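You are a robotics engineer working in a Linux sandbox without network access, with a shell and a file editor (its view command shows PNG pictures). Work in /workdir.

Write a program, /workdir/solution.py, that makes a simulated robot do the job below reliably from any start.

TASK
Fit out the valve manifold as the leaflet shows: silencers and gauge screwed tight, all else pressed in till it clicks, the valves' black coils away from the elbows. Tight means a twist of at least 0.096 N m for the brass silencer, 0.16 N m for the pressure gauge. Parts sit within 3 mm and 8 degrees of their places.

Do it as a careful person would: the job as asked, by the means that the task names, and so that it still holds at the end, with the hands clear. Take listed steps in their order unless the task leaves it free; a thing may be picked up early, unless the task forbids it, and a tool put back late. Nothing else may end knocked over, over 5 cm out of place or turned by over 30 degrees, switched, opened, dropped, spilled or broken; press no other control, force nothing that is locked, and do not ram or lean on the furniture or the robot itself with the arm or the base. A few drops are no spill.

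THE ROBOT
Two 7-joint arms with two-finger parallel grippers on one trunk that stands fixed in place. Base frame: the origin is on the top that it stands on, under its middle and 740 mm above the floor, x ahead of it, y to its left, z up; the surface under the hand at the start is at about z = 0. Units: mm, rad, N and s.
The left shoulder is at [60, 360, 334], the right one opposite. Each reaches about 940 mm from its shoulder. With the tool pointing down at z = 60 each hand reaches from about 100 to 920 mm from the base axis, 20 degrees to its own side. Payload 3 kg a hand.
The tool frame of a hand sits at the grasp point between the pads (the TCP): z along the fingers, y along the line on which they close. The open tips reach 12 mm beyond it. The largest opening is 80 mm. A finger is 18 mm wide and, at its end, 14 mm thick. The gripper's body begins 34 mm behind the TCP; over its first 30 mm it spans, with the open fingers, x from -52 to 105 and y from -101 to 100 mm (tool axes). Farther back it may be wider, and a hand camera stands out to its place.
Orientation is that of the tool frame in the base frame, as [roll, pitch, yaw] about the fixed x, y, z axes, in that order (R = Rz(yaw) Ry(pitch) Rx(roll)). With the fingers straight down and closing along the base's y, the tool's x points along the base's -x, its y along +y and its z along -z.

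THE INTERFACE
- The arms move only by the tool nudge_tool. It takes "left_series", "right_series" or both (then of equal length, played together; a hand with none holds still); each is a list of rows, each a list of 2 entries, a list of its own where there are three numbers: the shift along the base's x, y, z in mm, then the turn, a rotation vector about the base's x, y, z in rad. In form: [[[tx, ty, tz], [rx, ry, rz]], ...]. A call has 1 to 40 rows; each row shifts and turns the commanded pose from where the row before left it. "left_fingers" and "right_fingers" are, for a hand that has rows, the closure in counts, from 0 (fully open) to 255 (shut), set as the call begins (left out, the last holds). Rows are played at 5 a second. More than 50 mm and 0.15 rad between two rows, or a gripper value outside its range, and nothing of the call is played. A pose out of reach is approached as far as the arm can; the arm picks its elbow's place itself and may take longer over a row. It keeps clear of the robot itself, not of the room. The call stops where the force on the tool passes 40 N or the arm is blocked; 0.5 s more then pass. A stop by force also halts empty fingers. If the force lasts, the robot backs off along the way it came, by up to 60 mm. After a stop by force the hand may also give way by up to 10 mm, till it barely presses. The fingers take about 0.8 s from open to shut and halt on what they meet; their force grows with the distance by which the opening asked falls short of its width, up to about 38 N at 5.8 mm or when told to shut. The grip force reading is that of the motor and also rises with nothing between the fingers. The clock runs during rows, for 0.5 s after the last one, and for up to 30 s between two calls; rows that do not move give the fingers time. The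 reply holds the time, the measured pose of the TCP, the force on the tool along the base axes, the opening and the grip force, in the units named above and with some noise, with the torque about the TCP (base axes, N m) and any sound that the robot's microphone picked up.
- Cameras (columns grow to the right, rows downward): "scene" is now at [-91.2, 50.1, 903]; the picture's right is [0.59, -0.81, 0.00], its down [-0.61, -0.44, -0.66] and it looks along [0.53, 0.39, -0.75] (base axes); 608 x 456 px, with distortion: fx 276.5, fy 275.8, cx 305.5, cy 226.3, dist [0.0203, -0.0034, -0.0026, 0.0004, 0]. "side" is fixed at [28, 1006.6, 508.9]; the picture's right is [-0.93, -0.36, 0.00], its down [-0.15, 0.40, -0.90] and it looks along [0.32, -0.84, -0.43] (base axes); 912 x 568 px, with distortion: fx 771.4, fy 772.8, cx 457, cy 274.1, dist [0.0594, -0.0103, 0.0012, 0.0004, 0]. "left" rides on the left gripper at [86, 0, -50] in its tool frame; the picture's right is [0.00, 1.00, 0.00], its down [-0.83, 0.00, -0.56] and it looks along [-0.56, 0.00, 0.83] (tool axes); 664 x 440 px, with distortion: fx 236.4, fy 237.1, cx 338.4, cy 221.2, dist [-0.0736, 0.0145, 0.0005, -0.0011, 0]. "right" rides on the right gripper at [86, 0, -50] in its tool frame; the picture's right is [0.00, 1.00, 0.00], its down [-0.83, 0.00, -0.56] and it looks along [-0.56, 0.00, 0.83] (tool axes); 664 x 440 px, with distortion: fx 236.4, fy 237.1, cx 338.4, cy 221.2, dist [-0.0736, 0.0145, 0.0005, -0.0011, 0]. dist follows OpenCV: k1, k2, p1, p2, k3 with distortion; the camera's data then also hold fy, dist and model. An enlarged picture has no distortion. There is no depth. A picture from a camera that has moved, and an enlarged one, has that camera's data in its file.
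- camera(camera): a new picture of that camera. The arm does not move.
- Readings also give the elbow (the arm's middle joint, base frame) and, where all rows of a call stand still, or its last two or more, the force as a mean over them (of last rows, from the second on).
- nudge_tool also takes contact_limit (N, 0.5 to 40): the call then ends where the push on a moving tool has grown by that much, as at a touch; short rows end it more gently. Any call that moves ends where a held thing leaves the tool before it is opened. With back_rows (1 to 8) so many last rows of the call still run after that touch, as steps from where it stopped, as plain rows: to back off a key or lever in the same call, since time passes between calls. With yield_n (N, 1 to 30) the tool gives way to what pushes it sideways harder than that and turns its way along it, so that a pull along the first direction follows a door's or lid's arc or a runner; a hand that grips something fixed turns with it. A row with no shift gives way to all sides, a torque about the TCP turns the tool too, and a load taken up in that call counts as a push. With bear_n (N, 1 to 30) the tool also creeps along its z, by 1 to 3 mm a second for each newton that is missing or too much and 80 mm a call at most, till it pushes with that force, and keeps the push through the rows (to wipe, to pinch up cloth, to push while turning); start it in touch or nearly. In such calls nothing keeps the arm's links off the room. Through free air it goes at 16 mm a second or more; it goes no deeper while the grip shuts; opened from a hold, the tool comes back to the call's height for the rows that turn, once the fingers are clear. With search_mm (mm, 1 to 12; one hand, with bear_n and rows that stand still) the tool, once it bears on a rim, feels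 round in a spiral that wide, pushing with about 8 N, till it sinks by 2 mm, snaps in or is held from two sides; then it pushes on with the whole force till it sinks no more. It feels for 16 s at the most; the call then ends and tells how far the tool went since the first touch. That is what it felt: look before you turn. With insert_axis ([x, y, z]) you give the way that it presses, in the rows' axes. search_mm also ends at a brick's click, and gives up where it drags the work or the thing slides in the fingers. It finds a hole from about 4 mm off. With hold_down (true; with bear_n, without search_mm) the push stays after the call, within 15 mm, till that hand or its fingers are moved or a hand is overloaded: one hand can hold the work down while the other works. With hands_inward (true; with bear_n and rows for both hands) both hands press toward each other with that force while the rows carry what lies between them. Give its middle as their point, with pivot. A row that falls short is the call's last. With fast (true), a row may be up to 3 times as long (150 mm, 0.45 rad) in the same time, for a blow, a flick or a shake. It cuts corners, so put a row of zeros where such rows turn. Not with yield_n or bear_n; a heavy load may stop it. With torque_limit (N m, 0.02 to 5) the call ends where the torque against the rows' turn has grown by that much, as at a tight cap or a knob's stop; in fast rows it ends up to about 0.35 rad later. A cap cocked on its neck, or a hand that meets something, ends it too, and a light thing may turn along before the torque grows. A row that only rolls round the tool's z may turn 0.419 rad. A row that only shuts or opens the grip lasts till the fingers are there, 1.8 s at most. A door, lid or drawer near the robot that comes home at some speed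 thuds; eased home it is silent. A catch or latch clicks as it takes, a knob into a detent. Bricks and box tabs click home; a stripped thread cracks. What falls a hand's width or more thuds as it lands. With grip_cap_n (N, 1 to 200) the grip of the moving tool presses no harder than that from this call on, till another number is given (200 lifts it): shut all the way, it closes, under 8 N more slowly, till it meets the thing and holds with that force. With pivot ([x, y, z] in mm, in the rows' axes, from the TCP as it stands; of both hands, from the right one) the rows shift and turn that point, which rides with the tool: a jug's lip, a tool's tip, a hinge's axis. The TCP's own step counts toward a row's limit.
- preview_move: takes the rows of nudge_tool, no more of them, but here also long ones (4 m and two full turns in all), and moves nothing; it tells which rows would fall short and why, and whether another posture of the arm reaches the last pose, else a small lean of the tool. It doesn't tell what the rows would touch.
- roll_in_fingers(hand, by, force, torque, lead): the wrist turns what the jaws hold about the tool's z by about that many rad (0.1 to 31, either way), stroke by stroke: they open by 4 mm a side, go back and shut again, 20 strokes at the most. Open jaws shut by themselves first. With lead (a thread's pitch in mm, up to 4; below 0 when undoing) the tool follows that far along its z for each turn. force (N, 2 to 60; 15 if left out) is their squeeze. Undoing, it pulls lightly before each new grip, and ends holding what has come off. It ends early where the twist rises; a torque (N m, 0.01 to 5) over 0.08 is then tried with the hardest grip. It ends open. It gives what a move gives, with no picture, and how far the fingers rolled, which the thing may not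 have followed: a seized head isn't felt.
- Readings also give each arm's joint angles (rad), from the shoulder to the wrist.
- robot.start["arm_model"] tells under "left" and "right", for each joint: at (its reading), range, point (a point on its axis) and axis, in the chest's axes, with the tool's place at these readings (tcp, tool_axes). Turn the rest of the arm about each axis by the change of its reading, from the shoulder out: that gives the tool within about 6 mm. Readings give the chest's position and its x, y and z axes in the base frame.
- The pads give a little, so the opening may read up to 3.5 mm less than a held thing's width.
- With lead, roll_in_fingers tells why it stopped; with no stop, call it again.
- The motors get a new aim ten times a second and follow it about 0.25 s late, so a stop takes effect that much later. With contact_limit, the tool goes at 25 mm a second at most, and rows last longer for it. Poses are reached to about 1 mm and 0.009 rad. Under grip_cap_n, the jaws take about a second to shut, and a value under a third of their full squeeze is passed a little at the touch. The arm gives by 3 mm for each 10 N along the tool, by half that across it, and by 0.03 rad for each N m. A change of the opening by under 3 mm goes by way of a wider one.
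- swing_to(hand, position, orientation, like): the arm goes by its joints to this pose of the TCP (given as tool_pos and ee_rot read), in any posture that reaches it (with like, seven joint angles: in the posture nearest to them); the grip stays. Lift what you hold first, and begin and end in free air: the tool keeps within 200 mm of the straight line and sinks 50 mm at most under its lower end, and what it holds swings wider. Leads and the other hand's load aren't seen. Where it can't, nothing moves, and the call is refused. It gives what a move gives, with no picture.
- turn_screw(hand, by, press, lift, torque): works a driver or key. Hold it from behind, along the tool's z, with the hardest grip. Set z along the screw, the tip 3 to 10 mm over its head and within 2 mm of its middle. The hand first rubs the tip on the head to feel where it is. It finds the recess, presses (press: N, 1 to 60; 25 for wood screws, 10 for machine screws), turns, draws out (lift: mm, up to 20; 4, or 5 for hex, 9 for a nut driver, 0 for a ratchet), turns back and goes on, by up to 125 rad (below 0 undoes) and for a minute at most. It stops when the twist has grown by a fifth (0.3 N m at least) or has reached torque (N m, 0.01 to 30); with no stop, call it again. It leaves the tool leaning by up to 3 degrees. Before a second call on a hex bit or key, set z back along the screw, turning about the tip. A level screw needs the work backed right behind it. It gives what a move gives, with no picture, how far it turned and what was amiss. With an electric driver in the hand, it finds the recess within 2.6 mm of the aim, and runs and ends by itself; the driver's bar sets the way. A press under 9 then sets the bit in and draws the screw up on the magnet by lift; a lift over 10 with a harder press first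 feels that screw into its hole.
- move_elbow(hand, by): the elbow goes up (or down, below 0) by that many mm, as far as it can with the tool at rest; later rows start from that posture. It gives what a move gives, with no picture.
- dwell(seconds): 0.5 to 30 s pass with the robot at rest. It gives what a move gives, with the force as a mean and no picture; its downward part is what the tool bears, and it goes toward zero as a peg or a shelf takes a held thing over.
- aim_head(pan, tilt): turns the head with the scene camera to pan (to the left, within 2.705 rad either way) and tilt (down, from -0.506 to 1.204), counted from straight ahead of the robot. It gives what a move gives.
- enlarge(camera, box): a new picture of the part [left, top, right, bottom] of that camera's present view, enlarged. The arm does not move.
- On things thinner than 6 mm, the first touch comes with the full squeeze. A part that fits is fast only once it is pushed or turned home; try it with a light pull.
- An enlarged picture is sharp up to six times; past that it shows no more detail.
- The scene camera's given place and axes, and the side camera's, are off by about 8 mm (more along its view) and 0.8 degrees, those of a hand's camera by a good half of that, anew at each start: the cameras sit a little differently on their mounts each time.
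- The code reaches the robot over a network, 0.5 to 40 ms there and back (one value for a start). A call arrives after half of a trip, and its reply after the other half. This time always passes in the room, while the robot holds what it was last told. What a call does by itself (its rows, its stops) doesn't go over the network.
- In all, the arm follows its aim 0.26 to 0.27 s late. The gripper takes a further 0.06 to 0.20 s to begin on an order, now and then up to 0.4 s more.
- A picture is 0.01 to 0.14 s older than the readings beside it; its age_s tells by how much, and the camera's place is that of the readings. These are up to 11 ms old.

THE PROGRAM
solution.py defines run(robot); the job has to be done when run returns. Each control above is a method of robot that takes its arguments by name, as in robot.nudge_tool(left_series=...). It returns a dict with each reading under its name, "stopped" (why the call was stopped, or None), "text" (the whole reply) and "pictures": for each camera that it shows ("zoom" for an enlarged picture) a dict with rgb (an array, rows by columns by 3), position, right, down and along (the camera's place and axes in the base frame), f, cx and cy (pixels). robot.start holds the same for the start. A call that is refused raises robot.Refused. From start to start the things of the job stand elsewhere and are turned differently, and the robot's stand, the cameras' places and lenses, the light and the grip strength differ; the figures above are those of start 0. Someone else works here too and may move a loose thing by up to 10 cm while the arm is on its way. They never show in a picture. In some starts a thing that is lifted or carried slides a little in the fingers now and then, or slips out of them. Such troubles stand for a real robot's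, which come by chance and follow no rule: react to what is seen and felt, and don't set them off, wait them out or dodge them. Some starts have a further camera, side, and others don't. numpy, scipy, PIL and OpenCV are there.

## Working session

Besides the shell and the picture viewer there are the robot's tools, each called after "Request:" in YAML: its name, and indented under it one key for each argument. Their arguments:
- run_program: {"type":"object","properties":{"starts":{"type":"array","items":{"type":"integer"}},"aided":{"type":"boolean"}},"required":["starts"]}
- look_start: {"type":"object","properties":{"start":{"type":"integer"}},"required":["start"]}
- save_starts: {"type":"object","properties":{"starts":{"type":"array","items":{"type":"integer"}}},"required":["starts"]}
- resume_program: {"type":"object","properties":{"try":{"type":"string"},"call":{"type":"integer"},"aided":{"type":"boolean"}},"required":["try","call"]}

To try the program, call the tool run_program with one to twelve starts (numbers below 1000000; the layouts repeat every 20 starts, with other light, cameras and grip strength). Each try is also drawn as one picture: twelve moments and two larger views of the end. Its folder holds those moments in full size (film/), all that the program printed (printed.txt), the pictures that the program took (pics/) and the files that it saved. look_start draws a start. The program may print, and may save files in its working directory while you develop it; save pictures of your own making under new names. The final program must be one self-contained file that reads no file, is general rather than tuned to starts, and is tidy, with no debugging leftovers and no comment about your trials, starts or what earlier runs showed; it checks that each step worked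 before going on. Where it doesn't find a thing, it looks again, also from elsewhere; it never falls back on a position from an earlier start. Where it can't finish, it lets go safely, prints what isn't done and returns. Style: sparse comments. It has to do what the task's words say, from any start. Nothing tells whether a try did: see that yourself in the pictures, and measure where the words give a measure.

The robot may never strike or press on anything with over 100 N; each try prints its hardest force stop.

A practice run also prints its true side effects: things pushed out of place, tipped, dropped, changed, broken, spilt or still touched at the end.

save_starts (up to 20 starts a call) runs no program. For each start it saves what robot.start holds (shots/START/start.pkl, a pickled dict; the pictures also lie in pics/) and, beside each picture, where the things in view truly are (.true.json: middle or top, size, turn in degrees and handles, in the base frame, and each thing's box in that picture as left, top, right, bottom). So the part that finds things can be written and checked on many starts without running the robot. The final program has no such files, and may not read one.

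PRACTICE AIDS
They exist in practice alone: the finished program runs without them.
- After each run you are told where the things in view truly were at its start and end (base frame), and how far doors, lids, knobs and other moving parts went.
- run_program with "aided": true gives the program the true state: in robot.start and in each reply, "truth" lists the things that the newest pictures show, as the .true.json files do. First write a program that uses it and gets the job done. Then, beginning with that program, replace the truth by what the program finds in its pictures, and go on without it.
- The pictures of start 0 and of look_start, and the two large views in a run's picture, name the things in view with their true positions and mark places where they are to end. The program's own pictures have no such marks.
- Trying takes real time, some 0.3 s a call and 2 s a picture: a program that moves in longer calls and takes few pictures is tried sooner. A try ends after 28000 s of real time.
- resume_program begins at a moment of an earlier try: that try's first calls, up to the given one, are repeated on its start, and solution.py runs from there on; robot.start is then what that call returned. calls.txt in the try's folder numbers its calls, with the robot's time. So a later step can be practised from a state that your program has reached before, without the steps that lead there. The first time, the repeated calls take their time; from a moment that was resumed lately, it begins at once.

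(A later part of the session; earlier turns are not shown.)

```bash
cd /workdir && md5sum solution.py && wc -l src/*.py && cat src/i_job.py
```

```text
6514f800c1ff89eb6f446a8123a8e1d2  solution.py
   142 src/a_geo.py
   139 src/b_arm.py
   404 src/c_rig.py
   132 src/d0_things.py
    68 src/da_kinds.py
    65 src/db_world.py
    90 src/e_cal.py
   311 src/f_find.py
   204 src/g_world.py
   420 src/h_plan.py
   464 src/i_job.py
  2439 total


# ---------------------------------------------------------------- the job

def unspun(kind, T, like):
    """The pose T of a round part, turned about its axis to match another."""
    if kind.repeat == 360:
        return T
    return T @ pose(R=turn(Z, np.degrees(angle_about(T[:3, 2], T[:3, 0], like[:3, 0]))))


class Job:
    """One part at a time is held: by this hand, with this grip."""

    def __init__(self, robot):
        self.rig = Rig(robot)
        self.world = World(self.rig)
        self.part = self.hand = self.grip = self.lay_up = self.lost = self.visit = None
        self.looks, self.setbacks = [], 0

    def work(self):
        for _ in range(3):
            with contextlib.suppress(Trouble):
                self.world.begin()
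                break
        else:
            raise Hopeless("the manifold could not be measured")
        for _ in range(3):
            for kind, hole in STEPS:
                self.fit(kind, hole)
            if self.review():
                return

    def fit(self, kind, hole):
        """One step of the leaflet, from whatever state it is in."""
        for _ in range(40):
            standing = self.world.occupant(hole)
            if standing and standing.fast:
                return
            try:
                self.visit = None
                if self.part:
                    self.carry_on(hole)
                elif self.lost is not None:
                    point, self.lost = self.lost, None
                    self.world.look_round(point)
                elif standing:
                    self.fasten(standing)
                else:
                    self.fetch(kind, hole)
            except (Trouble, ValueError) as trouble:
                print(f"{kind.name}: {trouble}")
                SAY("TROUBLE", trouble, "" if isinstance(trouble, Trouble) else __import__("traceback").format_exc())  # DEV
                save()  # DEV
                self.recover()
        raise Hopeless(f"the {kind.name} could not be fitted")

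    def recover(self):
        """A part that is gone will be looked for; one that gives trouble twice will be put down."""
        if self.visit:
            self.world.mishaps.append(self.visit)
        if not self.part:
            return
        self.rig.set_fingers(self.hand, 0)
        self.looks, self.setbacks = [], self.setbacks + 1
        if self.rig.opening(self.hand) < 3:
            self.lost = self.rig.tool(self.hand)[:3, 3] * [1, 1, 0]
            self.world.parts.remove(self.part)
            self.release(30)
        elif self.setbacks > 1 and self.lay_up is None:
            self.lay_up = top_side(self.part.kind, self.grip)

    def approach(self, visit, empty):
        """Brings a hand to the beginning of its path, with the other one out of the way."""
        self.visit = visit
        self.rig.park(OTHER[visit.hand])
        if empty:
            self.rig.set_fingers(visit.hand, visit.opening)
        self.rig.arrive(visit.hand, visit.path)

    # ---- holding

    def held_pose(self):
        return self.rig.tool(self.hand) @ inverse(self.grip.pose)

    def hold(self, part, hand, grip):
        self.part, self.hand, self.grip, self.looks, part.pose = part, hand, grip, [], None
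        self.rig.loads = {hand: apply(inverse(grip.pose), part.kind.skin), OTHER[hand]: np.zeros((0, 3))}

    def release(self, opening):
        self.rig.loads[self.hand] = np.zeros((0, 3))
        self.part, self.lay_up, self.setbacks = None, None, 0
        self.rig.set_fingers(self.hand, opening)

    def held_sight(self, hand):
        return self.world.sight(self.rig.picture(hand, self.part.kind.centre(self.held_pose()), 120), backdrop=False)

    def glance(self, sight):
        """How the held part looks to its own hand's camera: a pose in the tool's frame and its mark."""
        tool = self.rig.tool(self.hand)
        T, merit = mark(self.part.kind, self.held_pose(), [sight], reaches=(3, 2, 1.2, 0.7, 0.5),
                        stiffness=(0.7, 1.5, 0.7, 1, 1, 0.7), axes=tool[:3, :3])
        return inverse(tool) @ unspun(self.part.kind, T, self.held_pose()), merit

    def verify(self):
        """Whether the part still sits in the fingers as it was measured; if not, it is measured anew."""
        self.feel()
        TAG[0] = "glance"  # DEV
        if self.looks:
            T, merit = self.glance(self.held_sight(self.hand))
            SAY(" glance", merit, self.looks[-1][1], local(self.looks[-1][0], T, np.eye(3)))  # DEV
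            if any(np.less(gap(T, U), (1.2, 3)).all() and merit > good - 0.3 for U, good in self.looks):
                return True
            self.looks.append((T, merit))
        self.show()
        self.measure()
        return False

    def feel(self):
        if self.rig.opening(self.hand) < 3:
            raise Trouble("the part has slipped out of the fingers")

    def show(self):
        """Brings the other hand's camera to the held part, and if need be the part to the middle."""
        rig, hand = self.rig, self.hand
        ways = np.array([direction(azimuth, tilt) for azimuth in range(0, 360, 20) for tilt in (50, 68)])
        for in_place in (True, False):
            if not in_place:
                R = rig.tool(hand)[:3, :3]
                middle = np.array([pose([x, 0, 170], turn(Z, yaw) @ R)
                                   for x in (340, 400) for yaw in range(0, 360, 30)])
                rig.travel(hand, rig.choose(hand, middle, middle[:, 0, 3] / 60)[1])
            local, centre = ways @ rig.tool(hand)[:3, :3], self.part.kind.centre(self.held_pose())
            costs = 4 * np.abs(np.abs(local[:, 1]) - 0.65) + 8 * np.maximum(-local[:, 2] - 0.45, 0)
            with contextlib.suppress(Trouble):
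                return rig.face(OTHER[hand], centre, np.vstack([centre + ways[costs < 2] * far for far in (280, 350)]),
                                np.r_[costs[costs < 2], costs[costs < 2] + 1])
        raise Trouble("the other hand cannot look at the part")

    def measure(self):
        """Finds from both hands' cameras how the part sits in the fingers."""
        self.feel()
        kind, expected, tool = self.part.kind, self.held_pose(), self.rig.tool(self.hand)
        TAG[0] = "held"  # DEV
        sights = [self.held_sight(hand) for hand in (self.hand, OTHER[self.hand])]
        T, merit = fit_held(kind, expected, sights, tool)
        SAY("held", describe(kind, T), merit, self.rig.opening(self.hand))  # DEV
        if merit < 0.7:
            raise Trouble("the part is not seen clearly in the fingers")
        T = unspun(kind, T, expected)
        unchanged = self.looks * bool(np.less(gap(expected, T), (0.7, 2)).all())
        self.hold(self.part, self.hand, Grip(inverse(T) @ tool, self.grip.width))
        self.looks = unchanged + [self.glance(sights[0])]

    def descend(self, visit):
        """Follows a visit's path down with empty fingers and shuts them."""
        rig, hand = self.rig, visit.hand
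        rig.move(hand, visit.path[1], contact_limit=6)
        for _ in range(2):
            if gap(rig.tool(hand), visit.path[1])[0] < 38 and gap(rig.tool(hand), visit.path[2])[0] > 2:
                rig.move(hand, visit.path[2], speed=4, rest=1, contact_limit=4)
        if gap(rig.tool(hand), visit.path[2])[0] > 3:
            rig.move(hand, visit.path[0])
            raise Trouble("the fingers met something")
        rig.set_fingers(hand, 0)

    # ---- taking

    def fetch(self, kind, hole):
        """Takes the handiest part of a kind, or else a part that is in its way."""
        world = self.world
        world.complete(kind)
        if self.forestall(hole):
            return
        visit, rough, part = min(((*Planner(world, part, hole).fetching(), part) for part in world.loose(kind)),
                                 key=lambda option: option[0].cost)
        if visit.hand:
            return self.pick(part, visit, rough)
        for part in world.loose(kind):
            places = np.array([kind.centre(part.pose), world.seat(hole)[:3, 3]])
            near = sorted((other for other in world.loose() if other is not part),
                          key=lambda other: distances(apply(other.pose, other.kind.skin), places).min())
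            for count, other in enumerate(near[:4], 1):
                if Planner(world, part, hole, near[:count]).fetching()[0].hand:
                    visit, rough = Planner(world, other).fetching()
                    if visit.hand:
                        return self.pick(other, visit, rough, aside=True)
        if all(part.hemmed_in > 3 for part in world.loose(kind)):
            raise Hopeless(f"no hand can get at the {kind.name}")
        for part in world.loose(kind):
            part.hemmed_in += 1
            world.inspect(part)
        raise Trouble("there is no room for the hand")

    def forestall(self, hole):
        """Takes away a part that would be hemmed in once this hole and the next are filled; whether there was one."""
        world = self.world
        for part in world.loose():
            earlier = list(itertools.takewhile(lambda step: step[0] is not part.kind, STEPS))
            near = np.linalg.norm(part.pose[:3, 3] - world.seat(hole)[:3, 3]) < 110
            if near and any(k == hole for _, k in earlier):
                gone = [other for kind, _ in earlier for other in world.loose(kind)]
                later = Planner(world, part, gone=gone, done=earlier)
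                cost = later.fetching()[0].cost
                visit, rough = Planner(world, part).fetching() if cost > later.detour + 6 else (NO_WAY, False)
                SAY(" ahead", part.kind.name, cost, visit.cost)  # DEV
                if visit.cost + 2.5 < cost:
                    self.pick(part, visit, rough, aside=True)
                    return True
        return False

    def pick(self, part, visit, rough, aside=False):
        rig, world, hand, kind = self.rig, self.world, visit.hand, part.kind
        SAY("pick", describe(kind, part.pose), hand, visit.cost, visit.grip.width, visit.opening, tilt_of(visit.path[2]), rough, aside)  # DEV
        self.approach(visit, True)
        TAG[0] = "hover"  # DEV
        seen = world.sight(rig.picture(hand, kind.centre(part.pose), 130), [part])
        T, merit = mark(kind, part.pose, [seen], stiffness=(1, 1, 3, 3, 3, 1))
        SAY(" hover", merit, local(part.pose, T, np.eye(3)))  # DEV
        if (merit < 0.7 or gap(T, part.pose)[0] > 2) and not part.doubted:
            return self.check(part)
        try:
            self.descend(visit)
        except Trouble:
            self.check(part)
            raise
        if rig.opening(hand) < 3:
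            rig.set_fingers(hand, visit.opening)
            rig.move(hand, visit.path[0])
            self.check(part)
            raise Trouble("the fingers shut on nothing")
        up, width = part.pose[2, :3], rig.opening(hand) + 1
        self.hold(part, hand, Grip(inverse(part.pose) @ rig.tool(hand), width if rough else visit.grip.width))
        world.update()
        if rough or aside:
            self.lay_up = up if rough else top_side(kind, self.grip)
        rig.withdraw(hand, visit.path)
        rig.nudge(hand, max(rig.too_low(rig.aims[hand], width, rig.loads[hand]), 0) * Z)
        self.feel()
        rig.draw_in(hand)

    def check(self, part):
        """Has another close look at a loose part, which may have been moved."""
        before = part.pose
        if self.world.inspect(part):
            part.doubted = gap(before, unspun(part.kind, part.pose, before))[0] < 2
        else:
            self.lost = part.kind.centre(before) * [1, 1, 0]

    # ---- the three ways on

    def carry_on(self, hole):
        if not self.looks and self.setbacks < 3:
            self.verify()
        planner = Planner(self.world, self.part, hole)
        if self.lay_up is None:
            seating = planner.seating(self.hand, self.grip)
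            passing = planner.passing(self.hand, self.grip) if seating.cost > 6 else NO_WAY
            SAY("onward", seating.cost, passing.cost)  # DEV
            if seating.cost <= min(passing.cost, planner.detour):
                return self.insert(seating, hole)
            if passing.cost <= planner.detour:
                give, take = planner.meeting(self.hand, self.grip, passing.grip)
                if give.hand:
                    return self.hand_over(give, take)
            self.lay_up = top_side(self.part.kind, self.grip)
        self.put_down(planner.putting(self.hand, self.grip, self.lay_up))

    def put_down(self, visit):
        rig, part, hand = self.rig, self.part, self.hand
        if not visit.hand:
            raise Trouble("no place to put the part down")
        SAY("put", visit.cost, visit.path[2][:3, 3])  # DEV
        self.approach(visit, False)
        if self.looks and not self.verify():
            return
        rig.move(hand, visit.path[1], contact_limit=6)
        if gap(rig.tool(hand), visit.path[1])[0] < 5:
            rig.move(hand, shifted(visit.path[2], -1.5 * Z), speed=3, rest=1, contact_limit=3)
        self.feel()
        rig.move(hand, rig.tool(hand))
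        part.pose, part.moves, part.doubted = self.held_pose(), part.moves + 1, False
        self.release(max(visit.opening, rig.opening(hand) + 10))
        self.world.update()
        rig.move(hand, visit.path[1], speed=8)
        self.check(part)

    def hand_over(self, give, take):
        rig, giver, taker = self.rig, give.hand, take.hand
        SAY("pass", give.cost, take.grip.width, take.grip.pose[:3, 3], take.grip.pose[:3, 2])  # DEV
        self.approach(give, False)
        rig.set_fingers(taker, take.opening)
        try:
            rig.arrive(taker, take.path, hands_meet=True)
            self.measure()
            if pass_gap(self.grip, take.grip, 4) < 1:
                raise Trouble("the part has slid in the fingers")
            self.descend(take._replace(path=drawn_back(self.held_pose() @ take.grip.pose, np.array([70, 35, 0]))))
            SAY(" taken", rig.opening(taker), rig.force(taker))  # DEV
            if abs(rig.opening(taker) + 1 - take.grip.width) > 4:
                rig.set_fingers(taker, take.opening)
                rig.move(taker, take.path[0])
                raise Trouble("the other hand did not get hold of the part")
            grip = Grip(inverse(self.held_pose()) @ rig.tool(taker), take.grip.width)
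            rig.set_fingers(giver, give.opening)
            self.hold(self.part, taker, grip)
            rig.move(giver, drawn_back(rig.tool(giver), 70), speed=8)
            self.measure()
        finally:
            rig.park(OTHER[self.hand])

    def insert(self, visit, hole):
        rig, part, hand, kind = self.rig, self.part, self.hand, self.part.kind
        SAY("insert", hand, visit.cost, visit.opening, tilt_of(visit.path[2]), visit.grip.pose[:3, 3])  # DEV
        self.approach(visit, False)
        if not self.verify():
            return
        rig.go(hand, visit.path[1])
        seat = unspun(kind, self.world.seat(hole), self.held_pose())
        T = seat @ self.grip.pose
        rig.go(hand, shifted(T, (kind.stem + 4) * Z), speed=8, rest=2)
        rig.clicked = False
        self.set_in(T)
        self.press(hand, [5] if kind.torque else [19, 25], T[2, 3])
        fast = coaxial(self.grip) and self.screw(hand, kind) if kind.torque else rig.clicked
        part.pose, part.hole = seat, hole
        self.release(max(visit.opening, rig.opening(hand)))
        self.confirm(part, visit, fast)

    def set_in(self, T):
        """Lowers the held part till its stem is in the hole; T is the tool's pose with the part seated."""
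        rig, hand, kind = self.rig, self.hand, self.part.kind

        def sunk():
            return kind.stem - (rig.tool(hand)[2, 3] - T[2, 3])

        rig.move(hand, shifted(T, 4 * Z), speed=1.5, contact_limit=4)
        SAY(" lowered", sunk(), rig.force(hand))  # DEV
        for feeling in ({"yield_n": 1}, {"search_mm": 4}):
            if sunk() < min(kind.entry - 1, 4):
                rig.bear(hand, 8, **feeling)
                SAY(" searched", sunk(), rig.force(hand), local(T, rig.tool(hand), np.eye(3)), feeling)  # DEV
        if rig.opening(hand) < 3 or sunk() < kind.entry / 2:
            rig.nudge(hand, 35 * Z, speed=8)
            raise Trouble("the part did not go into its hole")

    def press(self, hand, forces, seated):
        """Presses down, giving way sideways, till it clicks; gives how far the tool is above its seated height."""
        rig = self.rig
        for force in forces:
            if not rig.clicked:
                rig.bear(hand, force, yield_n=2)
                SAY(" pressed", rig.force(hand), rig.tool(hand)[2, 3] - seated, rig.clicked)  # DEV
        high = rig.tool(hand)[2, 3] - seated
        rig.ease(hand)
        SAY(" eased", rig.force(hand), rig.tool(hand)[2, 3] - seated)  # DEV
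        return high

    def screw(self, hand, kind):
        """Rolls a part home; whether it came up tight."""
        start = self.rig.tool(hand)
        for _ in range(8):
            stopped = self.rig.roll(hand, by=31, force=15, torque=1.3 * kind.torque, lead=kind.lead)
            if np.linalg.norm(difference(start, self.rig.tool(hand))[:2]) > 4:
                break
            if stopped:
                return "rose to the torque" in stopped
        return False

    # ---- in the hole

    def confirm(self, part, visit, fast):
        """Lifts the hand and looks how the part stands in its hole."""
        self.rig.withdraw(visit.hand, visit.path)
        TAG[0] = "judge"  # DEV
        view = self.rig.picture(visit.hand, part.kind.centre(part.pose), 130)
        self.judge(part, fast, [view], 7 if part.refits else 5)

    def judge(self, part, fast, views, degrees):
        """A part counts as fast only if it is also seen to sit right; if it isn't seen, it counts as loose."""
        world, kind, seat = self.world, part.kind, self.world.seat(part.hole)
        starts = [seat @ pose(up * Z, turn(Z, yaw)) for up in (0, 3, 6) for yaw in (0, 10, -10, 25, -25)]

        def faults(T):
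            return np.greater([T[2, 3] - seat[2, 3], gap(seat, unspun(kind, T, seat))[1]], [1.7, degrees])

        for close in (False, True):
            for _ in range(2 * close):
                views = views + [world.close_view(part, views)]
            sights = [world.sight(view, [part]) for view in views]
            T, merit = max((mark(kind, T, sights, stiffness=(1.5, 1.5, 0.3, 5, 5, 0.1)) for T in starts),
                           key=lambda fitted: fitted[1] - 0.12 * fast * faults(fitted[0]).any())
            SAY(" judged", describe(kind, T), merit, T[2, 3] - seat[2, 3], faults(T), fast)  # DEV
            right = merit > 0.6 and not faults(T).any()
            if right:
                break
        part.pose, part.fast = seat if fast and right else T, fast and right
        if merit < 0.6 or faults(T)[1]:
            part.hole, part.refits = None, part.refits + 1
            self.check(part)
        world.update()

    def fasten(self, part):
        """Screws tight, or presses in with the fingertips, a part that stands in its hole."""
        rig, kind = self.rig, part.kind
        visit = Planner(self.world, part, part.hole).fastening()
        if not visit.hand:
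            raise Trouble("there is no room to fasten it")
        hand = visit.hand
        SAY("fasten", describe(kind, part.pose), hand, visit.cost)  # DEV
        part.tries[hand] += 1
        self.approach(visit, True)
        if kind.torque:
            self.descend(visit)
            fast = self.screw(hand, kind)
            rig.set_fingers(hand, visit.opening)
        else:
            rig.clicked = False
            rig.move(hand, shifted(visit.path[2], 2 * Z), speed=8, contact_limit=4)
            high = self.press(hand, (22, 30), (self.world.seat(part.hole) @ visit.grip.pose)[2, 3])
            fast = rig.clicked or part.tries.total() > 1 and high < 1.3
        self.confirm(part, visit, fast)

    def review(self):
        """Looks the whole manifold over once more; whether all is in place."""
        rig, world, views = self.rig, self.world, []
        hand = world.hands_for(world.site)[0]
        TAG[0] = "review"  # DEV
        for y, azimuth in itertools.product((60, -40), (150, 300)):
            point = world.plate[:3, 3] + [0, y, 15]
            eyes = np.array([point + direction(azimuth + off, 30) * 230 for off in (0, 30, -30, 60, -60)])
            with contextlib.suppress(Trouble):
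                rig.park(OTHER[hand])
                views.append(rig.look(hand, point, eyes, 230, np.arange(5) / 2))
        for part in [part for part in world.parts if part.fast]:
            with contextlib.suppress(Trouble):
                self.judge(part, True, views, 7)
        return not self.undone()

    def undone(self):
        return [kind.name for kind, hole in STEPS if not getattr(self.world.occupant(hole), "fast", False)]

    def finish(self):
        """Puts down a part that is still held and takes the arms away."""
        for _ in range(3):
            with contextlib.suppress(Trouble):
                if self.part:
                    self.put_down(Planner(self.world, self.part).putting(self.hand, self.grip))
        for hand in HANDS * 2:
            with contextlib.suppress(Trouble):
                self.rig.park(hand)


def run(robot):
    job = Job(robot)
    JOB.append(job)  # DEV
    try:
        job.work()
    except Hopeless as reason:
        print(f"Giving up: {reason}.")
    finally:  # DEV
        save()  # DEV
    job.finish()
    print("Not fitted: " + ", ".join(job.undone()) if job.undone() else "The manifold is fitted out.")
```

```bash
cd /workdir && cat runs/039_start201/printed.txt && tail -n 120 runs/039_start201/calls.txt | cut -c1-260
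```

```text
blanking module: the part did not go into its hole
Giving up: no blanking module is to be found.
Not fitted: blanking module, green valve, elbow, elbow, elbow, plug
569 1230.5 s swing_to
570 1233.2 s swing_to
571 1234.5 s swing_to
572 1237.3 s swing_to
573 1238.7 s swing_to
574 1238.8 s enlarge
575 1242.1 s swing_to
576 1243.6 s swing_to
577 1243.6 s enlarge
578 1245.7 s swing_to
579 1247.8 s swing_to
580 1249.9 s swing_to
581 1250.6 s swing_to
582 1252.6 s swing_to
583 1255.1 s swing_to
584 1257.8 s swing_to
585 1258.7 s swing_to
586 1258.8 s enlarge
587 1261.8 s swing_to
588 1261.9 s enlarge
589 1264.3 s swing_to
590 1264.3 s enlarge
591 1267.3 s swing_to
592 1267.3 s enlarge
593 1269.6 s swing_to
594 1269.7 s enlarge
595 1272.6 s swing_to
596 1272.7 s enlarge
597 1275.0 s swing_to
598 1275.1 s enlarge
599 1277.2 s swing_to
600 1280.2 s swing_to
601 1280.3 s enlarge
602 1282.8 s swing_to
603 1282.9 s enlarge
604 1284.5 s swing_to
605 1288.6 s swing_to
606 1288.7 s enlarge
607 1290.8 s swing_to
608 1292.5 s swing_to
609 1293.8 s swing_to
610 1293.8 s enlarge
611 1299.0 s swing_to
612 1302.1 s swing_to
613 1302.9 s swing_to
614 1304.8 s swing_to
615 1306.5 s swing_to
616 1307.6 s swing_to
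617 1307.6 s enlarge
618 1307.7 s enlarge
619 1307.7 s enlarge
620 1307.8 s enlarge
621 1309.2 s swing_to
622 1310.2 s swing_to
623 1310.2 s enlarge
624 1310.2 s enlarge
625 1312.3 s swing_to
626 1312.3 s enlarge
627 1312.4 s enlarge
628 1314.5 s swing_to
629 1316.5 s swing_to
630 1319.4 s swing_to
631 1320.7 s swing_to
632 1320.7 s enlarge
633 1320.8 s enlarge
634 1320.8 s enlarge
635 1320.9 s enlarge
636 1323.8 s swing_to
637 1323.8 s enlarge
638 1323.9 s enlarge
639 1323.9 s enlarge
640 1324.0 s enlarge
641 1326.6 s swing_to
642 1326.6 s enlarge
643 1326.7 s enlarge
644 1328.2 s swing_to
645 1328.3 s enlarge
646 1328.3 s enlarge
647 1337.7 s swing_to
648 1339.7 s swing_to
649 1341.0 s swing_to
650 1343.5 s swing_to
651 1344.8 s swing_to
652 1344.9 s enlarge
653 1346.1 s swing_to
654 1347.7 s swing_to
655 1347.7 s enlarge
656 1350.5 s swing_to
657 1352.7 s swing_to
658 1353.8 s swing_to
659 1355.5 s swing_to
660 1357.4 s swing_to
661 1358.5 s swing_to
662 1358.6 s enlarge
663 1361.6 s swing_to
664 1361.7 s enlarge
665 1364.0 s swing_to
666 1364.1 s enlarge
667 1367.0 s swing_to
668 1367.0 s enlarge
669 1369.3 s swing_to
670 1369.3 s enlarge
671 1372.3 s swing_to
672 1372.4 s enlarge
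673 1373.9 s swing_to
674 1374.0 s enlarge
675 1376.1 s swing_to
676 1378.3 s swing_to
677 1378.4 s enlarge
678 1381.4 s swing_to
679 1381.4 s enlarge
680 1385.3 s swing_to
681 1385.3 s enlarge
682 1388.0 s swing_to
683 1390.5 s swing_to
684 1390.6 s enlarge
685 1395.0 s swing_to
686 1397.2 s swing_to
687 1399.3 s swing_to
688 1401.2 s swing_to
```

```bash
cd /workdir && cat src/g_world.py && cat src/da_kinds.py && grep -v -E "swing_to|enlarge" runs/039_start201/calls.txt | tail -n 40; ls runs/039_start201/pics | wc -l
```

```text
# ---------------------------------------------------------------- what is where

class Part:
    """Its pose is None while it is held; hole is the manifold's hole that it stands in, fast or not yet."""

    def __init__(self, kind, T):
        self.kind, self.pose, self.hole, self.fast = kind, T, None, False
        self.moves, self.refits, self.hemmed_in, self.tries, self.doubted = 0, 0, 0, collections.Counter(), False


class World:
    """All that has been seen on the bench, and the ways of looking for it."""

    def __init__(self, rig):
        self.rig, self.parts, self.tones, self.mishaps = rig, [], {}, []
        self.plate = self.site = self.fixed = self.ground = self.known = self.base = self.bare = None

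    def things(self, but=()):
        return [(part.kind, part.pose) for part in self.parts if part.pose is not None and part not in but]

    def loose(self, kind=None):
        return [p for p in self.parts if p.hole is None and p.pose is not None and kind in (None, p.kind)]

    def missing(self, kind):
        return sum(k is kind for k, _ in STEPS) - sum(part.kind is kind for part in self.parts)

    def occupant(self, hole):
        return next((part for part in self.parts if part.hole == hole), None)

    def seat(self, hole):
        return self.plate @ pose(HOLES[hole])

    def sight(self, view, but=(), backdrop=True):
        """Without the backdrop, the things that may be of any colour don't account for anything."""
        pedestals = [(PEDESTAL, pose(arm.shoulder * [1, 1, 0])) for arm in self.rig.arms.values()]
        known = [(solid, T) for solid, T in pedestals + self.fixed if backdrop or TINT["robot"] not in solid.tints]
        return Sight(view, self.tones[view.hand], known + self.things(but))

    def assume(self, heights):
        self.base = heights
        self.rig.furniture = heights.surface()
        self.update()

    def update(self):
        """Travel keeps above what is known, and above any part that may have been moved unseen."""
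        self.rig.floor = Heights(np.maximum(self.base.plus(self.things()).widened(15).grid, 55))

    # ---- the first look round

    def begin(self):
        rig = self.rig
        self.assume(Heights().plus([(slab([x, -700, 0], [800, 900, z]), np.eye(4)) for x, z in UNSEEN]))
        for hand in HANDS:
            rig.nudge(hand, (370 - rig.tool(hand)[2, 3]) * Z, **{hand + "_fingers": 0})
        for hand in HANDS:
            rig.park(hand)
        views = []
        for x, y in itertools.product((380, 300, 460), (230, 50, 350, 140, -80)):
            with contextlib.suppress(Trouble):
                seen = rig.sweep("right", np.array([x, y, 370]), np.array([[100, -300, 0], [600, 700, 0]]))
                views += seen
                self.plate = find_manifold(seen)
            if self.plate is not None:
                break
        else:
            raise Trouble("the manifold was not found")
        self.site = self.plate[:3, 3] * [1, 1, 0]
        rig.open_bench = self.site + OPEN_BENCH
        self.assume(Heights().plus([(solid, pose(self.site)) for solid in WORKPLACE + UNSURVEYED]))
        holes = []
        for hand in HANDS[::-1]:
            views += self.sweeps(hand)
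            holes += self.views_of_holes(hand)
            self.tones[hand] = bench_tone([view for view in views if view.hand == hand], self.site)
        self.plate, error = calibrate(holes, self.plate, rig.mounts)
        DEBUG("plate", self.plate[:3, 3], error)  # DEV
        if error > 1:
            raise Trouble("the cameras could not be calibrated on the manifold")
        self.survey(views)

    def sweeps(self, hand, shift=(0, 0)):
        self.rig.park(OTHER[hand])
        TAG[0] = "sweep"  # DEV
        views = []
        for spot in SWEEPS[hand]:
            with contextlib.suppress(Trouble):
                views += self.rig.sweep(hand, self.site + np.r_[np.add(spot, shift), 360], self.site + REGION)
        return views

    def views_of_holes(self, hand):
        TAG[0] = "cal"  # DEV
        views = []
        for k, (azimuth, far, y) in enumerate(((0, 300, 0), (60, 170, -20), (110, 300, 0), (180, 170, -10),
                                               (250, 300, 0), (300, 170, 20))):
            point = self.plate[:3, 3] + y * Y
            eyes = np.array([point + direction(azimuth + off, tilt) * far
                             for off in (0, 25, -25, 50, -50) for tilt in ((30, 20) if k % 3 else (5, 15))])
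            with contextlib.suppress(Trouble):
                views.append(self.rig.look(hand, point, eyes, far * 0.95, np.arange(10) / 4, (15, 0, -15)[k % 3]))
        return views

    def survey(self, views):
        """Finds the leaflets, the holders, the parts that are loose and whatever else is in the way."""
        self.parts = [part for part in self.parts if part.hole is not None]
        self.fixed = [(MANIFOLD, self.plate)] + [(solid, pose(self.site)) for solid in WORKPLACE]
        sights = [self.sight(view) for view in views]
        for solid, region in [(LEAFLET, LEAFLET_REGION)] * 2 + [(HOLDER, REGION)] * 2:
            self.fixed.append((PRINTED if solid is LEAFLET else solid, find_fixture(solid, sights, self.site + region)))
            for sight in sights:
                sight.add(*self.fixed[-1])
        self.ground = Heights().plus(self.fixed[:1] + self.fixed[-2:])
        self.known = Heights().plus(self.fixed + [(UNSURVEYED[0], pose(self.site))])
        self.assume(Heights(np.maximum(self.known.grid, 62)))
        self.gather(sights, self.site + REGION)
        others, self.bare = clutter(map(self.sight, views), self.site + REGION)
        self.assume(Heights(np.maximum(self.known.grid, others.grid)))

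    # ---- parts

    def gather(self, sights, region):
        """Searches the pictures for the missing parts and has a close look at each likely one."""
        hints = {}
        for kind in filter(self.missing, KINDS):
            found = search(kind, sights, region, self.ground, self.missing(kind))
            DEBUG(" hints", kind.name, [(kind.centre(T).round(), round(m, 2)) for T, m in found[:4]])  # DEV
            hints[kind] = [T for T, merit in found if merit > 0.4][:self.missing(kind) + 3]
            for T, sight in itertools.product(hints[kind][:self.missing(kind)], sights):
                sight.add(kind, T)
        while guesses := [Part(kind, hints[kind].pop(0)) for kind in hints
                          for _ in range(min(self.missing(kind), len(hints[kind])))]:
            self.parts += guesses
            for part in sorted(guesses, key=lambda part: -part.pose[1, 3]):
                self.inspect(part)

    def hands_for(self, point):
        """Both hands, first the one that gets to a point more easily."""
        def effort(hand):
            far = np.linalg.norm((point - self.rig.arms[hand].shoulder)[:2])
            return max(abs(far - 520), 170) + 30 * (self.rig.tool(hand)[2, 3] > 380)
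        return sorted(HANDS, key=effort)

    def close_view(self, part, earlier):
        """A picture of a part from a side that shows it well and that no earlier picture was taken from."""
        centre = part.kind.centre(part.pose)
        ways = np.array([direction(azimuth, tilt) for azimuth in range(0, 360, 30) for tilt in (20, 35)])
        lines = apply(part.pose, part.kind.skin[::4])[:, None] + ways[:, None, None] * np.arange(4, 120, 4)[:, None]
        costs = np.tile([0.4, 0], 12) + 5 * (self.base.plus(self.things([part])).headroom(lines) < 0).mean(1)
        for view in earlier:
            costs += 10 * np.maximum(ways @ unit(view.pose[:3, 3] - centre) - 0.7, 0)
        for hand in self.hands_for(centre):
            with contextlib.suppress(Trouble):
                self.rig.park(OTHER[hand])
                return self.rig.look(hand, centre, centre + ways * 210, 170, costs)
        raise Trouble(f"no hand can look at the {part.kind.name}")

    def inspect(self, part):
        """Measures a loose part from close by; it is forgotten if it isn't there."""
        TAG[0] = "near"  # DEV
        kind, views = part.kind, [self.close_view(part, [])]
        for enough in (1.25, 0.95):
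            views.append(self.close_view(part, views))
            sights = [self.sight(view, [part]) for view in views]
            spot = apply(part.pose, kind.corners[0]).mean(0)
            T = max(examine(kind, 0, spot, sights, self.ground, 5), mark(kind, part.pose, sights, self.ground),
                    key=lambda f: f[1])[0]
            part.pose, merit = polish(kind, T, sights, self.ground)
            if merit < 0.75 or merit > enough + 0.25 * (part.pose[2, 2] < 0.99 and len(views) < 3):
                break
        DEBUG(" seen", describe(kind, part.pose), merit, len(views))  # DEV
        if merit < 0.95:
            self.parts.remove(part)
        elif self.base.under(kind.centre(part.pose)) > kind.centre(part.pose)[2]:
            # It had been taken for something that is in the way.
            its_place = Heights().plus([(kind, part.pose)]).widened(7).grid > 0
            self.base = Heights(np.where(its_place, self.known.grid, self.base.grid))
        self.update()
        return part in self.parts

    def look_round(self, point):
        """Looks for the missing parts round a point, and notices the parts there that have been moved."""
        TAG[0] = "round"  # DEV
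        hand, views = self.hands_for(point)[0], []
        region = np.clip(point + [[-150], [150]], *(self.site + REGION))
        self.rig.park(OTHER[hand])
        for shift in ([40, -70], [-60, 0], [40, 70]):
            eye = np.r_[np.minimum(region.mean(0)[:2] + shift, self.site[:2] + 220), 350]
            with contextlib.suppress(Trouble):
                views += self.rig.sweep(hand, eye, region)
        for part in self.loose():
            centre = part.kind.centre(part.pose)
            near = [self.sight(view, [part]) for view in views if view.shows(view.project(centre), 20)]
            if len(near) > 1 and mark(part.kind, part.pose, near, stiffness=(3,) * 6)[1] < 0.7:
                self.parts.remove(part)
        self.gather([self.sight(view) for view in views], region)

    def complete(self, kind):
        """Looks all over the bench again, from other places each time, till a loose part of a kind is known."""
        for _ in range(3):
            if not self.loose(kind):
                self.survey([view for hand in HANDS for view in self.sweeps(hand, RNG.uniform(-50, 30, 2))])
        if not self.loose(kind):
            raise Hopeless(f"no {kind.name} is to be found")


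class Kind(Solid):
    """A sort of part. Its origin lies on its seat, z points up from there and x towards a valve's coil.

    A hold is the axis that the fingers close along (None round a shaft), the box between them, and a cost.
    Entry is how far it drops into its hole by itself, and the button is where a fingertip presses it home.
    """

    def __init__(self, name, pieces, holds, repeat=360, torque=0.0, lead=0.0, entry=8.0, cues=(0,), button=(0, 0, 0)):
        super().__init__(*pieces)
        self.name, self.holds, self.repeat, self.cues = name, holds, repeat, cues
        self.torque, self.lead, self.entry, self.button = torque, lead, entry, np.array(button)
        self.stem = -self.low[2]
        self.skin = np.vstack([corners[::len(corners) // 24 + 1] for corners in self.corners])

    def surface(self):
        points, _, outside, _ = self.looks
        return np.vstack([self.hull, points[~outside][::25]])

    def centre(self, T):
        return T[:3, 3] + T[:3, :3] @ self.middle


def shaft(radius, low, high, cost=0.0):
    return None, [-radius, -radius, low], [radius, radius, high], cost


def module(name, height, pieces, upright_hold):
    pins = [("metal", rod(4.5, -12, 0, (1, 0))), ("metal", rod(3, -12, 0, (1, 0)) + 30 * X)]
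    body = [-13, -9, 0], [43, 9, height]
    return Kind(name, pieces + pins, [(Y, *body, 0), (X, *body, 0.4), upright_hold], button=(12, 0, height))


def valve(colour):
    return module(colour + " valve", 34, [(colour, block([-13, -9, 0], [23, 9, 34], 0.6)),
                                          ("black", block([23, -9, 0], [43, 9, 42], 0.8))],
                  (Z, [-5, -5, -12], [5, 5, 34.5], 3))


BLUE, ORANGE, GREEN = valve("blue"), valve("orange"), valve("green")
BLANK = module("blanking module", 18, [("cream", block([-13, -9, 0], [43, 9, 18], 0.6)),
                                       ("black", block([34.5, -9.1, 17], [38.5, 9.1, 18.1]))],
               (Z, [7, -9, 0], [24.5, 9, 18], 1.5))
SILENCER = Kind("silencer", [("brass", rod(9, 7.5, 37, (0, 1.5))), ("brass", rod(10.4, 0, 7.5, (0.3, 0.3), 6)),
                             ("brass", rod(4.8, -9, 0, (0.7, 0)))],
                [shaft(9, 8, 36), shaft(10.4, 0, 8, 0.8)], repeat=60, torque=0.096, lead=1.2, entry=5)
GAUGE = Kind("gauge", [("black", rod(21, 12, 34, (2, 2), 48)), ("brass", rod(9.25, 0, 12, (0.3, 0), 6)),
                       ("brass", rod(6.5, -9, 0, (0.7, 0))), ("paper", rod(18.4, 33, 34.1, n=48))],
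             [shaft(21, 14, 32), shaft(9.25, 0, 12, 1.5)], repeat=60, torque=0.16, lead=1.4, entry=3.3, cues=(0, 3))
ELBOW = Kind("elbow", [("grey", rod(7, 0, 24, (0.3, 2))), ("grey", rod(4, -14, 0, (1, 0))),
                       ("grey", rod(6.1, 0, 13) @ turn(Y, 90) + 16 * Z),
                       ("blue", rod(6.1, 13, 15.5, (0.3, 0.3)) @ turn(Y, 90) + 16 * Z)],
             [shaft(7, 0, 22), shaft(4, -13, 0, 1.5), (X, [-15.5, -5, 11], [7, 5, 21], 1)],
             cues=(0, 3), button=(0, 0, 24))
PLUG = Kind("plug", [("red", rod(7, 0, 16)), ("red", rod(8, 16, 20, (0.3, 1))), ("red", rod(4, -14, 0, (1, 0)))],
            [shaft(7, 0, 16), shaft(8, 6, 20), shaft(4, -13, 0, 1.5)], repeat=1, button=(0, 0, 20))
KINDS = (SILENCER, GAUGE, BLUE, ORANGE, BLANK, GREEN, ELBOW, PLUG)

# The leaflet's steps: what goes into which hole.
STEPS = [(SILENCER, 12), (SILENCER, 13), (GAUGE, 14), (BLUE, 1), (ORANGE, 4), (BLANK, 7), (GREEN, 10),
         (ELBOW, 0), (ELBOW, 3), (ELBOW, 9), (PLUG, 6)]

MANIFOLD = Solid(("metal", block([-48, -130, -26], [48, 130, 0], 1)),
                 ("metal", block([-11, -146, -26], [11, 146, -18])))
HOLDER = Solid(("dark", block([-42, -108, 0], [42, 108, 20], 1)))
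LEAFLET = Solid(("paper", np.array([[x, y, z] for y in (-210, 210) for x, z in ((0, 0), (193, 0), (193, 265))], float)))
323 886.1 s nudge_tool
338 909.5 s nudge_tool
339 911.0 s nudge_tool
340 912.7 s nudge_tool
341 915.9 s nudge_tool
342 919.0 s nudge_tool
343 920.0 s nudge_tool
344 921.0 s nudge_tool
345 921.9 s nudge_tool
346 923.1 s nudge_tool
347 924.6 s nudge_tool
348 925.4 s nudge_tool
354 935.3 s nudge_tool
358 940.0 s nudge_tool
359 942.6 s nudge_tool
360 943.7 s nudge_tool
361 945.4 s nudge_tool
362 946.1 s nudge_tool
363 946.9 s nudge_tool
378 969.9 s nudge_tool
379 973.2 s nudge_tool
380 974.0 s nudge_tool
381 975.0 s nudge_tool
382 976.6 s nudge_tool
383 977.5 s nudge_tool
393 993.5 s nudge_tool
397 1000.4 s nudge_tool
398 1003.0 s nudge_tool
399 1004.4 s nudge_tool
400 1006.0 s nudge_tool
401 1006.8 s nudge_tool
402 1007.6 s nudge_tool
410 1020.2 s nudge_tool
429 1046.5 s nudge_tool
430 1048.0 s nudge_tool
431 1050.2 s nudge_tool
432 1053.4 s nudge_tool
433 1054.9 s nudge_tool
434 1055.7 s nudge_tool
435 1056.8 s nudge_tool
446
```

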